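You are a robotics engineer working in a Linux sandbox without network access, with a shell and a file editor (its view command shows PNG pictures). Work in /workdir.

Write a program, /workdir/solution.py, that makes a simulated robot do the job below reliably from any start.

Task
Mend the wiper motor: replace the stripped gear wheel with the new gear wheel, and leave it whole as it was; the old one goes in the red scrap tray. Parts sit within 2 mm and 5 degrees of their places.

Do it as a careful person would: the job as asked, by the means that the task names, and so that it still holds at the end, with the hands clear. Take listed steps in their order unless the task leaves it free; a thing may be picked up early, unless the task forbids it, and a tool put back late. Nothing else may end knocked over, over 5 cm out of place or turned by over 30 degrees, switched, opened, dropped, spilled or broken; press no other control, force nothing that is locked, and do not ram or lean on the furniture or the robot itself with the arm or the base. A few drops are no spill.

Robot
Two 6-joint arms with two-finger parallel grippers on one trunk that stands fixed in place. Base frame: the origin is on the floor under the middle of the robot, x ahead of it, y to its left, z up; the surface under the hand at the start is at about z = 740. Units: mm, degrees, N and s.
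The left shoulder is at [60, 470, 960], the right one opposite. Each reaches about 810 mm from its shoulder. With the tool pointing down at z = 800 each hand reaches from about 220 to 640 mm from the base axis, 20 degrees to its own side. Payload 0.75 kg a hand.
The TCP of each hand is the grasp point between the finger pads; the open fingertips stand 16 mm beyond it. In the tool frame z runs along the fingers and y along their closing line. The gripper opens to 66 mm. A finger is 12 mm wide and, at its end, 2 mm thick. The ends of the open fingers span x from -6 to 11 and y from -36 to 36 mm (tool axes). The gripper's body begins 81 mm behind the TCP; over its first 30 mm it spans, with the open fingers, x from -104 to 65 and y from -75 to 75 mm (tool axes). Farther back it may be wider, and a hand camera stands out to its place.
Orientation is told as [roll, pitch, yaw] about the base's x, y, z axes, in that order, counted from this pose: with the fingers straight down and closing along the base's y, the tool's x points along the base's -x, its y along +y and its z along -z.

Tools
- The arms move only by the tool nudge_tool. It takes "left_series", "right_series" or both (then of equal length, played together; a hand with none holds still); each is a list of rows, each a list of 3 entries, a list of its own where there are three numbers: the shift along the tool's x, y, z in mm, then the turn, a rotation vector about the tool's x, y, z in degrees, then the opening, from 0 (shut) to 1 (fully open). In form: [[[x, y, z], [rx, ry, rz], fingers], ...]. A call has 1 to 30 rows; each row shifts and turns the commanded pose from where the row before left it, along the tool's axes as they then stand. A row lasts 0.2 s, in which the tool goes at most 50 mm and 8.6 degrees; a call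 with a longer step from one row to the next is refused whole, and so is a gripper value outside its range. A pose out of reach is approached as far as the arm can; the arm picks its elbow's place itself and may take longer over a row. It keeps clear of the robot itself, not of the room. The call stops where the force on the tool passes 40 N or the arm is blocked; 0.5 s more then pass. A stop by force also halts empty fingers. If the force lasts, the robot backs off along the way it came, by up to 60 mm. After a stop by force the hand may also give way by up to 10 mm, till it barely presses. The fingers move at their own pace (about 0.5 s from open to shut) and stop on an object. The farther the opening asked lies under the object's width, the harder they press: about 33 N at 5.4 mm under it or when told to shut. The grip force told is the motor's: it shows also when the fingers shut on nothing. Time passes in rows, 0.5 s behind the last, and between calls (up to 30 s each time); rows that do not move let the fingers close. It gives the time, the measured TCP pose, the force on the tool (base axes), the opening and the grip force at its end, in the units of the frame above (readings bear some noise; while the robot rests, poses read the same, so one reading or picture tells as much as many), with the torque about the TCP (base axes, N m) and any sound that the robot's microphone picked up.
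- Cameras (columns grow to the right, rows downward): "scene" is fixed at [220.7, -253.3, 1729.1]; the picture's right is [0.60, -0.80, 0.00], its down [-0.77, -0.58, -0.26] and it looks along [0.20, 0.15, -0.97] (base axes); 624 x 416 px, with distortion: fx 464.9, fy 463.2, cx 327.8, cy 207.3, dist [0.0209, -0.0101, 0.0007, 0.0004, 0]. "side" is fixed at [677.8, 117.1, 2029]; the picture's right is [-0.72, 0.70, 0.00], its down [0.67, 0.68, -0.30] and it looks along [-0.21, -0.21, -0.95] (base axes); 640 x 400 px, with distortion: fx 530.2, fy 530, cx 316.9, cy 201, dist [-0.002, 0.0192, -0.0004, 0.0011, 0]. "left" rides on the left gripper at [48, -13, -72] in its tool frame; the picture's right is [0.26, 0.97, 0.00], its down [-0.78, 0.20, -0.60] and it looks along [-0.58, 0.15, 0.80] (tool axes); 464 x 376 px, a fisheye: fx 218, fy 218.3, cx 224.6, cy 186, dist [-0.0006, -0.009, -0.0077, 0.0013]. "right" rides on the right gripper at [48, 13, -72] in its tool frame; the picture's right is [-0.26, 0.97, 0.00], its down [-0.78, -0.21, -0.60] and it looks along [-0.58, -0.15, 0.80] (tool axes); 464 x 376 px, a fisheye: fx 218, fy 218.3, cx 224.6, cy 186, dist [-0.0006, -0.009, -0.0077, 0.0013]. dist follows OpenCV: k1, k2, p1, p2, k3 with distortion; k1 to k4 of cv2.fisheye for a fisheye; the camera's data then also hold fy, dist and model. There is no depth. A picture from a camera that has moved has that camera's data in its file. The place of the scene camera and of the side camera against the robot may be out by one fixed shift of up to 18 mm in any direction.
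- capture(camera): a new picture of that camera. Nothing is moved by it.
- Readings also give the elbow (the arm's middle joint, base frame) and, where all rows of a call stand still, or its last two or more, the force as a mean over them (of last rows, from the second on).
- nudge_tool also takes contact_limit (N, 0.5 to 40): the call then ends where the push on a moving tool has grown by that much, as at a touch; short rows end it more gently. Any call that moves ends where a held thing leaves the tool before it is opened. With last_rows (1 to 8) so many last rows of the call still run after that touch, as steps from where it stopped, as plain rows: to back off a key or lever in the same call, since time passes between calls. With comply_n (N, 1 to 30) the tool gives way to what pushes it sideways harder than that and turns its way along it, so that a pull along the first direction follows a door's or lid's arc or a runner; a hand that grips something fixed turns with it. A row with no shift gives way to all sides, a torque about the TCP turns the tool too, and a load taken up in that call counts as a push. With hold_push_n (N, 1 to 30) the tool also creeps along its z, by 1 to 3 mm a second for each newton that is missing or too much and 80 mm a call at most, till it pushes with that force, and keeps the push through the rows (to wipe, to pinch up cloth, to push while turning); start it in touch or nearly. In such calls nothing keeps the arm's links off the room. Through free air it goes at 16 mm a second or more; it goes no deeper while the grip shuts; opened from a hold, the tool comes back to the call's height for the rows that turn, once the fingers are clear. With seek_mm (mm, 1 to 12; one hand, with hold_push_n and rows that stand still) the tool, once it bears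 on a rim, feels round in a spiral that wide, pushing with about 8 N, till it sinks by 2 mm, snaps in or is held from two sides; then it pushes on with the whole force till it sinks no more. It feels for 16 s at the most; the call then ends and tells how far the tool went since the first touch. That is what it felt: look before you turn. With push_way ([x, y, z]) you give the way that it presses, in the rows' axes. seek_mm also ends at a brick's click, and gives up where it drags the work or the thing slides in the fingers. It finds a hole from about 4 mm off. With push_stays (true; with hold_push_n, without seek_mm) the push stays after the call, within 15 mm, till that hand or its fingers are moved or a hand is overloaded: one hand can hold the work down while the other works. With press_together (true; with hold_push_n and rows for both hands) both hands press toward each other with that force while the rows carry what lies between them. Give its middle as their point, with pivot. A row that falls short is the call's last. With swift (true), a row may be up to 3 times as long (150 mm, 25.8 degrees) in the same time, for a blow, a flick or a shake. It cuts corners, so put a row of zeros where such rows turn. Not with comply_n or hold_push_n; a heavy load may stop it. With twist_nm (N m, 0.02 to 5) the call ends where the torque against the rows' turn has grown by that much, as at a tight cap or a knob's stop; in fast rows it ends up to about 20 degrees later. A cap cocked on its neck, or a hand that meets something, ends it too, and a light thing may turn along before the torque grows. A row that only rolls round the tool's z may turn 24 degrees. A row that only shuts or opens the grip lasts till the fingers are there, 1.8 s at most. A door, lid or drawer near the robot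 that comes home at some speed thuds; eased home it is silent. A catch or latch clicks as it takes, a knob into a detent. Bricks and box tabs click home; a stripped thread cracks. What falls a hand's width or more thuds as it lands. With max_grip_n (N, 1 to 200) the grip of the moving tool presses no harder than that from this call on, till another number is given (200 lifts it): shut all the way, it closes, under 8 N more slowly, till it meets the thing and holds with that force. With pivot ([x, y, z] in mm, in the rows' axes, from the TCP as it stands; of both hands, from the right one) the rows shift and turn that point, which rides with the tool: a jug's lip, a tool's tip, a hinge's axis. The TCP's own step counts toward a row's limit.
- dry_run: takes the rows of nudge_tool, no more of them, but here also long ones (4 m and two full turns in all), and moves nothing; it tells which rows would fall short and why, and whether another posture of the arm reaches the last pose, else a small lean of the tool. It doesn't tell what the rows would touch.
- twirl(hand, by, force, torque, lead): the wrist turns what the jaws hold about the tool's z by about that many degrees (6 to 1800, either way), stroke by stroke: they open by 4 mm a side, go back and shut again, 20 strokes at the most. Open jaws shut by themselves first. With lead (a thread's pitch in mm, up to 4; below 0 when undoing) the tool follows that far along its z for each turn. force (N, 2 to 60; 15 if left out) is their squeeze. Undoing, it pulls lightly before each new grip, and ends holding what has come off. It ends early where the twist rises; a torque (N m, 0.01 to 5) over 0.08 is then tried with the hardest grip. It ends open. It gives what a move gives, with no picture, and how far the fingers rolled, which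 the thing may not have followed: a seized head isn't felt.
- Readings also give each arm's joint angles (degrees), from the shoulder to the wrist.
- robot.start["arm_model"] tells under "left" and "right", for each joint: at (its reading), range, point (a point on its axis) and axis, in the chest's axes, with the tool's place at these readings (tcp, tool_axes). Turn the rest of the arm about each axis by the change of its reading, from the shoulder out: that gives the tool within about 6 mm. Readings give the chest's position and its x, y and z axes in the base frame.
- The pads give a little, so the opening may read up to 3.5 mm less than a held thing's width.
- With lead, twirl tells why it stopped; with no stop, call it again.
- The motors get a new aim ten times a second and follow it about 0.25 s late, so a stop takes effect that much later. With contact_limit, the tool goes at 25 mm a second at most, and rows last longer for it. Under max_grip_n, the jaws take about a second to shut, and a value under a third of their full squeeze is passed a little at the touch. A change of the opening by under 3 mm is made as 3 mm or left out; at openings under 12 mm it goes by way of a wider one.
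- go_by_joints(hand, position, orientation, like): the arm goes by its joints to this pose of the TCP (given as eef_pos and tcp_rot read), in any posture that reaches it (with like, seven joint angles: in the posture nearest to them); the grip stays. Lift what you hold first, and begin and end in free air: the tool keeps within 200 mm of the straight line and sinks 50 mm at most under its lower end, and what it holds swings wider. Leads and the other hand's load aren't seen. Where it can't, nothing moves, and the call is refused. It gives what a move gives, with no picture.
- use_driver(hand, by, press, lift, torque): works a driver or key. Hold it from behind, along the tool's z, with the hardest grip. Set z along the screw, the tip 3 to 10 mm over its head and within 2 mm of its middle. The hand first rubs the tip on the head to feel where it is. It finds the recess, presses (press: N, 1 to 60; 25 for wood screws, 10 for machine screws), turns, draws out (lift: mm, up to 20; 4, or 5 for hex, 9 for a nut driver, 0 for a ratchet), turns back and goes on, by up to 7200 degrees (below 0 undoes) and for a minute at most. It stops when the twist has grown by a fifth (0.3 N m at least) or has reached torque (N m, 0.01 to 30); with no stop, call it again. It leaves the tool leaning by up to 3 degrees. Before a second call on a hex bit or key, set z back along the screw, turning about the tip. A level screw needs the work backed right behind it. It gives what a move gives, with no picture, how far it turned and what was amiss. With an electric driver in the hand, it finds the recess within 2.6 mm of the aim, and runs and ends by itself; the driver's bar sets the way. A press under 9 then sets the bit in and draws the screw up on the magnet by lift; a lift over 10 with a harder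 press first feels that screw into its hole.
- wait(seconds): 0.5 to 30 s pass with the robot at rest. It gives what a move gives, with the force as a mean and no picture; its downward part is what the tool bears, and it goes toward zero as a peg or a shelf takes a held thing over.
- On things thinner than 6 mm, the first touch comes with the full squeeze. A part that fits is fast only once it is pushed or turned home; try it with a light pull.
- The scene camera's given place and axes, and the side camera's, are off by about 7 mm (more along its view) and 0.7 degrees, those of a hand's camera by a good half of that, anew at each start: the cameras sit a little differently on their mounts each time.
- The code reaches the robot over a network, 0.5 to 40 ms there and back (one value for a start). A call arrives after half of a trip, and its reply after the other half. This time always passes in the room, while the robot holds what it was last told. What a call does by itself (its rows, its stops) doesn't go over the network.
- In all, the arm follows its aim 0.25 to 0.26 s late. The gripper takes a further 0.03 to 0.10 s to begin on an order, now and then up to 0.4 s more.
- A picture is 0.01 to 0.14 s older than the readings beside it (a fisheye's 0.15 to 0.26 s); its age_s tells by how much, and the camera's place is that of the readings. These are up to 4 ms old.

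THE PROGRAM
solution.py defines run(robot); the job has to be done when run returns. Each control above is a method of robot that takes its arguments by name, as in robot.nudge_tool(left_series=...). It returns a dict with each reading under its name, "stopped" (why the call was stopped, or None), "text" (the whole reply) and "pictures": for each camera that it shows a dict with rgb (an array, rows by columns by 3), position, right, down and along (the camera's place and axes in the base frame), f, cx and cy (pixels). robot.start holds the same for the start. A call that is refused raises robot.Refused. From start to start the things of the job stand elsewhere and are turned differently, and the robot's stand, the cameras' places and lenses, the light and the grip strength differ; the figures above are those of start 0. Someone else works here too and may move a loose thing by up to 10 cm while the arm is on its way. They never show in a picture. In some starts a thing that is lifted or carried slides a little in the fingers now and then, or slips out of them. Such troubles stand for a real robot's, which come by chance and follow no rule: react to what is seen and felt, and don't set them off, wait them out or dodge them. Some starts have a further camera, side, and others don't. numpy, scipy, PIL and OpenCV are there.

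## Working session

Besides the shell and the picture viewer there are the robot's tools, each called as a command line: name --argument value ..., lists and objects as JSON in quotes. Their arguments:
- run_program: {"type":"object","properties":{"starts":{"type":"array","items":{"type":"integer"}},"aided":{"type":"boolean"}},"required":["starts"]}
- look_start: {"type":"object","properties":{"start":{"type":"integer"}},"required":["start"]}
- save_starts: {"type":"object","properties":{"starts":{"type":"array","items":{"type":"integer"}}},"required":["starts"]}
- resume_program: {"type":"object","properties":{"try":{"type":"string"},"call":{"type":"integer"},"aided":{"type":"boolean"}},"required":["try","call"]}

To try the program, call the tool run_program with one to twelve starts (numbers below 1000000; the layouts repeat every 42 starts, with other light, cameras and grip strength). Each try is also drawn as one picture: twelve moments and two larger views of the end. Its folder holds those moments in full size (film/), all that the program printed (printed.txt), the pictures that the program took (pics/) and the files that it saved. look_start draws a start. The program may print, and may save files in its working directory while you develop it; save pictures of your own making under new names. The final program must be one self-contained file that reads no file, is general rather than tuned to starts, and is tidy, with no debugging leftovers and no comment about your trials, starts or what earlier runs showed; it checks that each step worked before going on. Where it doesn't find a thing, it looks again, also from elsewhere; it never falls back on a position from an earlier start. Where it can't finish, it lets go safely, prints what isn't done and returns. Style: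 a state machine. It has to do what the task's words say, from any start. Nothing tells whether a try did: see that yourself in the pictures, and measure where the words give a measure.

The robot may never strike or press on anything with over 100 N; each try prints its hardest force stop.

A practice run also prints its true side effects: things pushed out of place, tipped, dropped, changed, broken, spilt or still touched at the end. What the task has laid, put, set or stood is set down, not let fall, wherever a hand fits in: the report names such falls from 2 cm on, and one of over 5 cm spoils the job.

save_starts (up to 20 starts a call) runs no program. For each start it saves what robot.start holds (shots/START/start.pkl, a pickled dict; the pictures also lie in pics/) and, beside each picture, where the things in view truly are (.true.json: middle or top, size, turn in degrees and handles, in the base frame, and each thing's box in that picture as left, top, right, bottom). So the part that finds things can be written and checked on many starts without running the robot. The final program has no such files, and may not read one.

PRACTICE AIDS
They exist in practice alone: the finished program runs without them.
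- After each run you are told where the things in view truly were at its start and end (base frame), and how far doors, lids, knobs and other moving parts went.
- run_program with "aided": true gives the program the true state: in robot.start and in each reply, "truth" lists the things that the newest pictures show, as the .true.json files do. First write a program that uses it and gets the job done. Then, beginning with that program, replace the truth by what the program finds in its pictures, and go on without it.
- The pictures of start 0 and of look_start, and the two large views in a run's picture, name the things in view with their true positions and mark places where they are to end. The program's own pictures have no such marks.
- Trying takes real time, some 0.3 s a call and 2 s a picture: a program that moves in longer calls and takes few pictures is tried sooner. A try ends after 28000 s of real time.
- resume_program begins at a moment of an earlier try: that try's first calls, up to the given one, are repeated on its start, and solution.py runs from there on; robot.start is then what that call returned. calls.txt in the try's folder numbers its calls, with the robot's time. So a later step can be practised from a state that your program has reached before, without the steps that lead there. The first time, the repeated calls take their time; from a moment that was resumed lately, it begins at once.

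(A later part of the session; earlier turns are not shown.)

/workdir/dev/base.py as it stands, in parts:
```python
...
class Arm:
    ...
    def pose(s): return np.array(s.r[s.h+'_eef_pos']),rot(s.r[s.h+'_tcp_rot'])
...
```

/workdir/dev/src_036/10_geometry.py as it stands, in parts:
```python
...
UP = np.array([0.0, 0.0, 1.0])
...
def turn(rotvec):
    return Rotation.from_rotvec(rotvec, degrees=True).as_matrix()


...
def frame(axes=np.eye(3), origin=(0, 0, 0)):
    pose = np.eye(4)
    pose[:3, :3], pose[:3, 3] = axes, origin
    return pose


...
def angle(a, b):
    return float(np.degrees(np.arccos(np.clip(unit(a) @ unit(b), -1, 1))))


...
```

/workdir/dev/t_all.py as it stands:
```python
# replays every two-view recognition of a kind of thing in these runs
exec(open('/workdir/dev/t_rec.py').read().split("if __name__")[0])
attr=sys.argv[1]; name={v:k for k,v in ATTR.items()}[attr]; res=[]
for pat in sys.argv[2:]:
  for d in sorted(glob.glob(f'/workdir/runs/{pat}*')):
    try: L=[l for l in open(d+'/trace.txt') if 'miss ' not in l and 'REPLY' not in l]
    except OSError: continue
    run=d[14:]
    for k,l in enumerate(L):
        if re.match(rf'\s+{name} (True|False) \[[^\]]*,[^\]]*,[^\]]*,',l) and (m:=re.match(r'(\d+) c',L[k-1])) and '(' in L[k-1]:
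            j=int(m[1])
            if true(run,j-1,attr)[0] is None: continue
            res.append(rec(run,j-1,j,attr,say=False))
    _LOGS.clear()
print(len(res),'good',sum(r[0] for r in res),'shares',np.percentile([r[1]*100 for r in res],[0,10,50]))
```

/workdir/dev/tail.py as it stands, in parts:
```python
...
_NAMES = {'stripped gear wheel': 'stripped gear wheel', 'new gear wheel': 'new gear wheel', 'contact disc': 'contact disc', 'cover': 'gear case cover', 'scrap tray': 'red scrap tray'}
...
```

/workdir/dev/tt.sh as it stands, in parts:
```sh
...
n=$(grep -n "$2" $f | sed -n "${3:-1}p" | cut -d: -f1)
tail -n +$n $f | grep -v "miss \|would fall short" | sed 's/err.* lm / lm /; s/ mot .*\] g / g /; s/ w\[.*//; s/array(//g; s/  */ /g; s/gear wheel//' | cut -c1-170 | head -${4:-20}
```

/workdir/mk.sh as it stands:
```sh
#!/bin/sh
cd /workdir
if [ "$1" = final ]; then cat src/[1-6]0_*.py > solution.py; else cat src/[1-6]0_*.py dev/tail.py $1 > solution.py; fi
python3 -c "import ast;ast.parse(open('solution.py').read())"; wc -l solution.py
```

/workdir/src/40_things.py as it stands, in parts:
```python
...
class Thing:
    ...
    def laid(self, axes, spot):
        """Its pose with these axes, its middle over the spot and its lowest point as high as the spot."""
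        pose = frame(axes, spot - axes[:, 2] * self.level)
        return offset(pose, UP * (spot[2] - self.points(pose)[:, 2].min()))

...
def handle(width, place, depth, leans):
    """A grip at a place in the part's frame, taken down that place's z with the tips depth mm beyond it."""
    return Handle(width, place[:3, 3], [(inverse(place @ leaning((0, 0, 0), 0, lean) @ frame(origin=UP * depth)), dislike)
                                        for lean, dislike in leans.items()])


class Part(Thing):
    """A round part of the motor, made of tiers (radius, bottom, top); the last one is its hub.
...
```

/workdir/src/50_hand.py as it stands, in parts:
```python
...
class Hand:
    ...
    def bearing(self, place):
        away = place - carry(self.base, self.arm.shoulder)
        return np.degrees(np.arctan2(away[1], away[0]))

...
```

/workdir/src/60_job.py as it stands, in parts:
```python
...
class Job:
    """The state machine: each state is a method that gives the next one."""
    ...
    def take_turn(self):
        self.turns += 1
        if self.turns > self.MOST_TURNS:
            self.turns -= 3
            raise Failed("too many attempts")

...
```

```bash
cd /workdir && sed 's/say=False/say=True/' dev/t_all.py > /tmp/t_all_v.py && timeout 500 python3 /tmp/t_all_v.py cover 034_ 032_ 035_ 2>&1 | cut -c1-150; grep -n "^11[0-3] c" -A1 runs/034_start108/trace.txt | grep -v "miss " | sed 's/err.* lm / lm /; s/ mot .*\] g / g /; s/  */ /g' | cut -c1-170
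cat > dev/x_flip.py <<'EOF'
# turns the disc and the cover upside down a few times after parking them, and has them righted each time
import time
_rng = np.random.default_rng(int(time.time() * 1000) % 2**31); _TODO = ['disc', 'cover', 'disc', 'cover']; _TOPPLE = [False]; _N = [0]
_plan = Job.plan
def _truth(s, part):
    t = [t for t in s.robot.last.get('truth') or [] if t['name'] == _NAMES[part.name]]
    return t[0]['tilt'] if t else None
def _planned(s):
    if s.disc in s.stack or s.cover in s.stack: return _plan(s)
    s.take_turn()
    if s.part in (s.disc, s.cover) and s.part.pose is not None: _SEQ.append(f"[{s.part.name[:3]} {angle(s.part.pose[:3, 2], UP):.0f}/{_truth(s, s.part)}]")
    _TOPPLE[0] = False
    for part in (s.disc, s.cover):
        if part.inverted and _N[0] < 4:
            _N[0] += 1; s.part, s.then = part, s.line_up; return s.approach
    if not _TODO: return s.withdraw
    _N[0] = 0; s.part, s.then, _TOPPLE[0] = getattr(s, _TODO.pop(0)), s.park, True
    _SEQ.append('TOPPLE'); return s.approach
Job.plan = _planned
_handles = Part.handles
def _steep(s):
    hs = _handles(s)
    if _TOPPLE[0] and not s.inverted: hs[-1] = handle(hs[-1].width, frame(origin=hs[-1].middle + UP * 2.5), 0, {-40: 0, -36: 20, -32: 40})
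    return hs
Part.handles = _steep
_places = Job.places_on
def _toppled(s, spot):
    if not _TOPPLE[0] or s.hand.handle is s.part.underside: return _places(s, spot)
    return [s.part.laid(turn(UP * (s.hand.bearing(spot) + yaw)) @ turn([0, 98, 0]), spot) for yaw in range(0, 360, 20)]
Job.places_on = _toppled
EOF
./mk.sh dev/x_flip.py
```

```text
no  034108 111 112 cover 2s true [ -99. -100.  762.] 0 |
ok  034108 112 113 cover 1s true [ -99. -100.  762.] 0 | 0.90 o0.0 [ -99. -100.  763.] t0 az-157 | 2nd 0.90 t179 o0.5
ok  034108 122 123 cover 1s true [-100. -101.  762.] 0 | 0.77 o0.1 [-101. -101.  763.] t0 az94 | 2nd 0.78 t179 o0.5
ok  034110 131 132 cover 1s true [-71.  91. 762.] 0 | 0.68 o0.0 [-71.  91. 763.] t0 az83 | 2nd 0.64 t179 o0.4
ok  034111 20 21 cover 1s true [-95. -29. 762.] 180 | 0.90 o0.1 [-95. -29. 763.] t180 az-1 | 2nd 0.89 t1 o0.5
ok  034111 193 194 cover 1s true [-99. -37. 762.] 180 | 0.85 o0.0 [-100.  -37.  763.] t180 az-2 | 2nd 0.89 t1 o0.5
ok  034111 206 207 cover 1s true [-99. -44. 762.] 180 | 0.85 o0.0 [-100.  -45.  763.] t180 az2 | 2nd 0.88 t3 o0.5
ok  034111 219 220 cover 1s true [-106.  -48.  762.] 180 | 0.78 o0.0 [-106.  -48.  763.] t180 az-6 | 2nd 0.46 t23 o0.6
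ok  034111 221 222 cover 1s true [-106.  -48.  762.] 180 | 0.81 o0.1 [-106.  -48.  763.] t180 az4 | 2nd 0.80 t0 o0.6
ok  034111 234 235 cover 1s true [-103.  -56.  762.] 180 | 0.82 o0.0 [-104.  -57.  763.] t180 az-11 | 2nd 0.44 t23 o0.7
ok  034111 236 237 cover 1s true [-103.  -56.  762.] 180 | 0.83 o0.1 [-103.  -57.  763.] t180 az-26 | 2nd 0.81 t1 o0.6
ok  034111 249 250 cover 1s true [-104.  -57.  762.] 180 | 0.80 o0.1 [-104.  -57.  763.] t180 az-15 | 2nd 0.81 t0 o0.5
ok  034111 262 263 cover 1s true [-103.  -59.  762.] 180 | 0.86 o0.2 [-103.  -60.  763.] t180 az-5 | 2nd 0.86 t3 o0.6
ok  034111 275 276 cover 1s true [-100.  -54.  762.] 180 | 0.86 o0.1 [-100.  -55.  763.] t180 az1 | 2nd 0.86 t0 o0.6
ok  034111 283 284 cover 1s true [-106.  -24.  762.] 180 | 0.84 o0.1 [-106.  -24.  763.] t180 az0 | 2nd 0.85 t4 o0.6
ok  034111 285 286 cover 1s true [-106.  -24.  762.] 180 | 0.83 o0.1 [-106.  -24.  763.] t180 az22 | 2nd 0.83 t0 o0.6
ok  034111 298 299 cover 1s true [-108.  -24.  762.] 180 | 0.83 o0.1 [-108.  -25.  763.] t180 az0 | 2nd 0.50 t26 o0.7
ok  034111 300 301 cover 1s true [-108.  -24.  762.] 180 | 0.81 o0.1 [-108.  -25.  763.] t180 az-20 | 2nd 0.81 t1 o0.6
ok  034112 14 15 cover 1s true [-51. -99. 762.] 180 | 0.90 o0.1 [-52. -99. 763.] t180 az-21 | 2nd 0.90 t6 o0.4
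ok  034113 120 121 cover 1s true [-70. -87. 762.] 0 | 0.94 o0.1 [-71. -87. 763.] t0 az-169 | 2nd 0.95 t180 o0.4
ok  03268 98 99 cover 1s true [-14. 119. 762.] 0 | 0.81 o0.1 [-14. 119. 763.] t0 az-165 | 2nd 0.79 t179 o0.4
ok  035202 133 134 cover 1s true [ -40. -120.  762.] 0 | 0.95 o0.1 [ -41. -121.  763.] t0 az110 | 2nd 0.92 t179 o0.4
22 good 21 shares [  0.  77.  83.]
336:110 c322 push_home tip [ 1.4 1.6 801.9] lm 0.86/87 g 25.8 con foot [-0.2 0.2 11.7] ax [0.2 0.2] hold [2.2 0.1 1.6] [-14.1 -0.1] [] c[377, 8, 802]/1 w[391, -37, 778]/1
337-== let_go contact disc t 337.5
--
341:111 c326 check tip [ -1.9 -4. 823.8] lm 0.89/100 g 43.8 [] c[378, 9, 801]/1 w[391, -37, 778]/1
342- HOME contact disc True 0.76 [ 0.1 -0.1 -0.2] 0.3 
--
346:112 c329 approach tip [-71.2 -92.6 833.1] lm 0.67/49 g 43.8 [('con', 0.76), ('con', 0.76)] g[278, -91, 762]/0 w[391, -37, 778]/1
347- cover False [0.06, 0.05, 0.04, 0.01] (array([-70.2, -92.1, 761. ]), array([ 0., -0.]))
--
349:113 c332 approach tip [-139.7 -73.5 834.7] lm 0.85/25 g 43.8 [('cov', 0.07), ('cov', 0.06), ('cov', 0.15)] g[278, -91, 762]/0 w[391, -37, 778]/1
350- cover True [0.9, 0.9, 0.87, 0.44] (array([-98.7, -99.9, 761. ]), array([-0., -0.]))
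1735 solution.py
```

run_program --starts '[42025,42001]' --aided true

```text
start 42025: the program ran to its end; ended at 689 s after 837 calls; force stops 0; side effects: none; picture: runs/041_start42025/film.png
truly, at the start (base frame, mm): new gear wheel middle [326.0, -232.0, 779.0], turned -160.0 degrees; gear case cover middle [427.0, -41.0, 805.0], turned -90.0 degrees; scrap top [469.0, -270.0, 756.0], turned 10.0 degrees; wiper motor middle [442.0, -87.0, 778.0], turned -90.0 degrees; yellow work board middle [452.0, -60.0, 761.0], turned -90.0 degrees; red scrap tray middle [469.0, -270.0, 767.0], turned 10.0 degrees
truly, at the end (base frame, mm): new gear wheel middle [327.0, -232.0, 779.0], turned -160.0 degrees; contact disc middle [328.0, 12.0, 758.0], turned 156.0 degrees; gear case cover middle [359.0, -130.0, 762.0], turned -90.0 degrees; stripped gear wheel middle [429.0, -41.0, 783.0], turned -90.0 degrees; scrap top [470.0, -270.0, 756.0], turned 10.0 degrees; wiper motor middle [443.0, -87.0, 778.0], turned -90.0 degrees; red scrap tray middle [470.0, -270.0, 767.0], turned 10.0 degrees; yellow work board middle [453.0, -60.0, 761.0], turned -90.0 degrees
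stopped: the arm was held up
stopped: the arm was held up
stopped: the arm was held up
stopped: the arm was held up
stopped: the arm was held up
stopped: the arm was held up
stopped: the arm was held up
stopped: the arm was held up
stopped: the arm was held up
stopped: the arm was held up
stopped: the arm was held up
stopped: the arm was held up
cannot go on (Failed): too many attempts
not done: the new gear wheel is not in its place; the contact disc is not in its place; the cover is not in its place; the stripped gear wheel is not in the scrap tray
appr:cov park:cov appr:con park:con [con 0/0] TOPPLE appr:con park:con [con 180/180] appr:con reco:con [con 180/180] appr:con reco:con [con 180/180] appr:con reco:con [con 180/180] appr:con reco:con [con 180/180] TOPPLE appr:cov [cov 0/0] appr:con reco:con [con 180/180] appr:con reco:con [con 180/180] appr:con reco:con [con 180/180] appr:con reco:con [con 180/180] TOPPLE appr:con reco:con [con 180/180] appr:con reco:con [con 180/180] appr:con reco:con [con 180/180] appr:con reco:con give:con with:con looks 166

start 42001: the program ran to its end; ended at 891 s after 1133 calls; force stops 1, the hardest at 40 N; side effects: none; picture: runs/041_start42001/film.png
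truly, at the start (base frame, mm): new gear wheel middle [336.0, -230.0, 779.0], turned 155.0 degrees; gear case cover middle [377.0, 9.0, 805.0], turned -90.0 degrees; scrap top [457.0, -215.0, 756.0], turned -90.0 degrees; red scrap tray middle [457.0, -215.0, 767.0], turned -90.0 degrees; wiper motor middle [392.0, -37.0, 778.0], turned -90.0 degrees; yellow work board middle [402.0, -10.0, 761.0], turned -90.0 degrees
truly, at the end (base frame, mm): new gear wheel middle [326.0, -221.0, 773.0], turned -174.0 degrees; contact disc middle [296.0, 70.0, 758.0], turned -102.0 degrees; gear case cover middle [307.0, -54.0, 762.0], turned 90.0 degrees; stripped gear wheel middle [378.0, 10.0, 783.0], turned -87.0 degrees; scrap top [452.0, -214.0, 756.0], turned -89.0 degrees; wiper motor middle [393.0, -36.0, 778.0], turned -90.0 degrees; red scrap tray middle [452.0, -214.0, 767.0], turned -89.0 degrees; yellow work board middle [402.0, -10.0, 761.0], turned -90.0 degrees
stopped: the arm was held up
stopped: the arm was held up
stopped: stopped in row 5 (right hand): the held thing left the tool; the commanded pose is now the measured one
stopped: the arm was held up
stopped: the arm was held up
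stopped: the arm was held up
stopped: stopped in row 8 (right hand): the force on the tool passed its limit at 40 N (the readings are from after the stop); the commanded pose is now the measured one
not done: the new gear wheel is not in its place; the contact disc is not in its place; the cover is not in its place; the stripped gear wheel is not in the scrap tray
appr:cov park:cov appr:con park:con [con 0/0] TOPPLE appr:con reco:con [con 0/0] TOPPLE appr:cov park:cov [cov 180/180] appr:cov park:cov [cov 180/180] appr:cov [cov 180/180] appr:cov park:cov [cov 180/180] appr:cov park:cov [cov 180/180] TOPPLE appr:con reco:con [con 0/0] appr:cov park:cov [cov 180/180] appr:cov park:cov [cov 180/180] appr:cov park:cov reco:cov [cov 180/180] appr:cov reco:cov [cov 180/180] TOPPLE appr:cov reco:cov [cov 180/180] appr:cov reco:cov [cov 180/180] appr:cov [cov 180/180] appr:cov park:cov [cov 180/180] appr:cov reco:cov [cov 180/180] with:cov looks 220
```

```bash
cd /workdir && ls && ls dev src && cat mk.sh && wc -l solution.py dev/final_036.py src/*
```

```text
dev
mk.sh
pics
runs
shots
solution.py
src
start0
dev:
a.png
b.png
ba.py
base.py
c.png
cal.py
cam.py
cases.txt
colstat.py
discs.py
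drops.py
dumplog.py
ed.py
edge.py
ends.py
exp1.py
exp2.py
exp3.py
exp4.py
final_036.py
fing.pkl
fing.py
fm.py
kin.py
lib.py
lst.py
mkres.py
model0.py
mont.py
moved.py
ov.py
rl.py
show.py
showc.py
showlm.py
showrec.py
slips.py
src_023
src_030
src_035
src_036
stat.py
statm.py
sum.py
t1.py
t2.py
t3.py
t4.py
t_all.py
t_board.py
t_brass.py
t_chain.py
t_dry.py
t_dry2.py
t_fb.py
t_flip.py
t_hold.py
t_home.py
t_k.py
t_k2.py
t_k3.py
t_lm.py
t_lm2.py
t_lm3.py
t_new.py
t_new2.py
t_new3.py
t_new4.py
t_off.py
t_park.py
t_pull.py
t_push.py
t_reach.py
t_rec.py
t_room.py
t_st.py
t_tray.py
t_x.py
t_yaw.py
tail.py
tr.sh
tt.sh
tv.sh
unused.py
x_all.py
x_drop.py
x_dry.py
x_flip.py
x_res.py
x_short.py
x_topple.py

src:
10_geometry.py
20_arm.py
30_picture.py
40_things.py
50_hand.py
60_job.py
#!/bin/sh
cd /workdir
if [ "$1" = final ]; then cat src/[1-6]0_*.py > solution.py; else cat src/[1-6]0_*.py dev/tail.py $1 > solution.py; fi
python3 -c "import ast;ast.parse(open('solution.py').read())"; wc -l solution.py
  1735 solution.py
  1588 dev/final_036.py
    76 src/10_geometry.py
   165 src/20_arm.py
   230 src/30_picture.py
   383 src/40_things.py
   385 src/50_hand.py
   395 src/60_job.py
  4957 total
```

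```bash
cd /workdir && cat dev/tt.sh; cat dev/x_flip.py; diff -r dev/src_036 src
```

```text
#!/bin/sh
# tt.sh RUN 'pattern' nth lines : compact trace from the nth match on
f=/workdir/runs/$1/trace.txt
n=$(grep -n "$2" $f | sed -n "${3:-1}p" | cut -d: -f1)
tail -n +$n $f | grep -v "miss \|would fall short" | sed 's/err.* lm / lm /; s/ mot .*\] g / g /; s/ w\[.*//; s/array(//g; s/  */ /g; s/gear wheel//' | cut -c1-170 | head -${4:-20}
# turns the disc and the cover upside down a few times after parking them, and has them righted each time
import time
_rng = np.random.default_rng(int(time.time() * 1000) % 2**31); _TODO = ['disc', 'cover', 'disc', 'cover']; _TOPPLE = [False]; _N = [0]
_plan = Job.plan
def _truth(s, part):
    t = [t for t in s.robot.last.get('truth') or [] if t['name'] == _NAMES[part.name]]
    return t[0]['tilt'] if t else None
def _planned(s):
    if s.disc in s.stack or s.cover in s.stack: return _plan(s)
    s.take_turn()
    if s.part in (s.disc, s.cover) and s.part.pose is not None: _SEQ.append(f"[{s.part.name[:3]} {angle(s.part.pose[:3, 2], UP):.0f}/{_truth(s, s.part)}]")
    _TOPPLE[0] = False
    for part in (s.disc, s.cover):
        if part.inverted and _N[0] < 4:
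            _N[0] += 1; s.part, s.then = part, s.line_up; return s.approach
    if not _TODO: return s.withdraw
    _N[0] = 0; s.part, s.then, _TOPPLE[0] = getattr(s, _TODO.pop(0)), s.park, True
    _SEQ.append('TOPPLE'); return s.approach
Job.plan = _planned
_handles = Part.handles
def _steep(s):
    hs = _handles(s)
    if _TOPPLE[0] and not s.inverted: hs[-1] = handle(hs[-1].width, frame(origin=hs[-1].middle + UP * 2.5), 0, {-40: 0, -36: 20, -32: 40})
    return hs
Part.handles = _steep
_places = Job.places_on
def _toppled(s, spot):
    if not _TOPPLE[0] or s.hand.handle is s.part.underside: return _places(s, spot)
    return [s.part.laid(turn(UP * (s.hand.bearing(spot) + yaw)) @ turn([0, 98, 0]), spot) for yaw in range(0, 360, 20)]
Job.places_on = _toppled
diff -r dev/src_036/40_things.py src/40_things.py
63a64,68
> def gleaming_inside(inner, outer):
>     return ((warmth(inner) + redness(inner) - warmth(outer) - redness(outer) > 0.05) & (redness(inner) < 0.2)
>             | (brightness(inner) > 1.1 * brightness(outer)) & (warmth(inner) > 0.03))
> 
> 
75a81,84
> def brassy(rgb):
>     return ramp(warmth(rgb) + redness(rgb), 0.25, 0.5) * ramp(redness(rgb), 0.2, 0.16)
> 
> 
136a146,148
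> OVER = turn([180, 0, 0])
> 
> 
160a173,180
>     def patches(self):
>         """The colours by which it may show from afar, each with its radius."""
>         return [(self.likeness, self.patch)]
> 
>     def coloured(self, pose, picture, hidden):
>         """Whether a picture has its colour at this pose."""
>         return picture.share(carry(pose, self.spots), self.likeness, hidden) > 0.3
> 
231a252,257
> def handle(width, place, depth, leans):
>     """A grip at a place in the part's frame, taken down that place's z with the tips depth mm beyond it."""
>     return Handle(width, place[:3, 3], [(inverse(place @ leaning((0, 0, 0), 0, lean) @ frame(origin=UP * depth)), dislike)
>                                         for lean, dislike in leans.items()])
> 
> 
235a262
>     If it lies the wrong way up, it is taken by its underside and turned over.
238,239c265,266
<     lifts, snaps = (0, 25, 48), False
<     turns = [np.eye(3)] + tilted(30, 60)
---
>     lifts, tilts, snaps = (0, 25, 48), (0.0, 180.0), False
>     turns = [np.eye(3), OVER] + tilted(30, 60)
245a273,276
>     @property
>     def inverted(self):
>         return angle(self.pose[:3, 2], UP) > 75
> 
261,264c292,301
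<         middle = UP * (bottom + 0.36 * (top - bottom))
<         leans = {15: 0, 5: 12, 25: 12, 35: 24, -10: 45, 45: 50, -25: 70, 55: 90}
<         holds = [(inverse(leaning(middle, 0, lean)), dislike) for lean, dislike in leans.items()]
<         return [Handle(2 * radius, middle, holds)]
---
>         hub = handle(2 * radius, frame(origin=UP * (bottom + 0.36 * (top - bottom))), 0,
>                      {15: 0, 5: 12, 25: 12, 35: 24, -10: 45, 45: 50, -25: 70, 55: 90})
>         return [self.underside] * self.inverted + [hub]
> 
>     def upending(self, slant):
>         """The tilt at which it is laid down from a slanting grip on its underside, and how far it may face aside.
> 
>         It is stood on its edge and a little beyond, so that it settles the right way up.
>         """
>         return 117 - slant, 160
271c308
<     level, patch, entry, seat, shaft = 33.0, 26.0, 0.4, -26.6, 10.0
---
>     level, patch, entry, seat = 33.0, 26.0, 0.4, -26.6
273,278c310,311
<     over = frame(turn([180, 0, 0]), UP * 2 * level)
<     turns = [np.eye(3), over[:3, :3]] + tilted(23, 46.5, 68, 90, 116, 143)
< 
<     @property
<     def inverted(self):
<         return angle(self.pose[:3, 2], UP) > 75
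---
>     turns = [np.eye(3), OVER] + tilted(23, 46.5, 68, 90, 116, 143)
>     underside = handle(10.0, frame(OVER, UP * 12), 6, {-65: 0, -70: 5, -60: 5, -15: 90, 0: 95, 15: 100, 30: 115})
284,288c317,319
<     def handles(self):
<         leans = {-65: 0, -70: 5, -60: 5, -15: 90, 0: 95, 15: 100, 30: 115}
<         holds = [(inverse(self.over @ leaning(UP * 54, 0, lean) @ frame(origin=UP * 6)), dislike)
<                  for lean, dislike in leans.items()]
<         return [Handle(self.shaft, UP * 12, holds)] * self.inverted + super().handles()
---
>     def upending(self, slant):
>         """One that is held along its shaft is laid with the shaft towards the shoulder, to be taken across it next."""
>         return (68, 120) if slant > 45 else (148, 40)
310c341
<     """The brass contact disc with its blue hub, which lies on the wheel."""
---
>     """The brass contact disc with its blue hub, which lies on the wheel.  Upturned, it is gripped across its rim."""
314a346
>     underside = handle(48.0, frame(OVER, UP * 0.85), 4, {-44: 0, -41: 15, -38: 30})
318a351,357
>     def patches(self):
>         return super().patches() + [(brassy, self.radius)]
> 
>     def coloured(self, pose, picture, hidden):
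>         """The blue hub shows unless the disc lies on it."""
>         return super().coloured(pose, picture, hidden) == (pose[2, 2] > -0.5)
> 
319a359,361
>         if eye[2] < 0:
>             rims = ring((0, 0, 0), 24, 48, gleaming_inside), ring((0, 0, 0), 10, 30, darker_inside)
>             return [rim._replace(tangents=-rim.tangents) for rim in rims]
328c370
<     """The black cover, which snaps into the gear case."""
---
>     """The black cover, which snaps into the gear case.  Upturned, it is gripped between its hollow and its rim."""
332a375
>     underside = handle(25.0, frame(OVER, (-7.5, 23.5, 10.3)), 0, {-42: 0, -39: 15})
diff -r dev/src_036/50_hand.py src/50_hand.py
9c9,10
< GRIPPER = np.vstack([box((-114, 67), (-81, 81), (-92,)), box((30, 66), (0, 28), (-81,))])      # with room to spare
---
> GRIPPER = np.vstack([box((-114, 67), (-81, 81), (-92,)), box((30, 66), (0, 28), (-81,)),       # with room to spare
>                      box((-60, 60), (-50, 50), (-140, -190))])
189c190
<         return not bore > 0.6 and picture.share(carry(pose, thing.spots), thing.likeness, hidden) > 0.3
---
>         return not bore > 0.6 and thing.coloured(pose, picture, hidden)
221c222
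<         picture, cell = self.picture, 3
---
>         picture, cell, found = self.picture, 3, []
226c227
<         layers = np.dstack([thing.likeness(rgb) * shown, shown]).astype(np.float32)
---
>         likely = (np.abs(places[..., 0] + 10) <= 210) & (np.abs(places[..., 1] + 60) <= 400)
228c229
<         def within(radius):
---
>         def within(radius, layer):
229a231
>             layers = np.dstack([layer * shown, shown]).astype(np.float32)
232,239c234,243
<         (inner, area), (outer, _) = within(thing.patch), within(1.8 * thing.patch)
<         outer -= inner
<         score = inner[..., 0] / np.maximum(inner[..., 1], 0.5 * area) - outer[..., 0] / (outer[..., 1] + 1)
<         score[(np.abs(places[..., 0] + 10) > 210) | (np.abs(places[..., 1] + 60) > 400)] = 0
<         found = []
<         while score.max() > 0.25 and len(found) < 3:
<             found.append(places[np.unravel_index(score.argmax(), score.shape)])
<             score[np.linalg.norm(places - found[-1], axis=-1) < 2 * thing.patch] = 0
---
>         for likeness, radius in thing.patches():
>             (inner, area), (outer, _) = (within(scale * radius, likeness(rgb)) for scale in (1, 1.8))
>             outer -= inner
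>             score = inner[..., 0] / np.maximum(inner[..., 1], 0.5 * area) - outer[..., 0] / (outer[..., 1] + 1)
>             while len(found) < 3:
>                 for place in found:
>                     score[np.linalg.norm(places - place, axis=-1) < 2 * radius] = 0
>                 if (score * likely).max() <= 0.25:
>                     break
>                 found.append(places[np.unravel_index((score * likely).argmax(), score.shape)])
diff -r dev/src_036/60_job.py src/60_job.py
149,150c149,150
<             if isinstance(part, Gear) and (part.inverted or hand.grips(part.shaft)):
<                 part.pose, hand.tried = part.pose @ part.over, []
---
>             if isinstance(part, Gear) and (part.inverted or hand.grips(part.underside.width)):
>                 part.pose, hand.tried = part.pose @ frame(OVER, UP * 2 * part.level), []
202,210c202,207
<         """The poses in which the part may be laid on a spot.
< 
<         A wheel that is held across its shaft is turned so far that it settles with its hub up.  One that is held
<         along its shaft is laid with the shaft towards the shoulder, where it can then be taken across.
<         """
<         if self.hand.handle.width != Gear.shaft:
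<             return [self.part.laid(np.eye(3), spot)]
<         tilt, most = (68, 120) if angle(self.hand.hold[:3, 2], UP) > 45 else (148, 40)
<         return [self.part.laid(turn(UP * (self.hand.bearing(spot) + yaw)) @ turn([0, tilt, 0]), spot)
---
>         """The poses in which the part may be laid on a spot."""
>         hand, part = self.hand, self.part
>         if hand.handle is not part.underside:
>             return [part.laid(np.eye(3), spot)]
>         tilt, most = part.upending(angle(hand.hold[:3, 2], UP))
>         return [part.laid(turn(UP * (hand.bearing(spot) + yaw)) @ turn([0, tilt, 0]), spot)
314a312,313
>         if hand.handle is self.cover.underside:
>             self.back_off()
```

```bash
cd /workdir && mkdir -p dev/src_flip && cp src/* dev/src_flip/ && cp dev/src_036/* src/ && ./mk.sh final && cmp solution.py dev/final_036.py && echo same; ls runs | tail -8
```

```text
1588 solution.py
same
040_start42031
040_start42032
040_start42033
040_start42034
040_start42035
040_start42036
041_start42001
041_start42025
```

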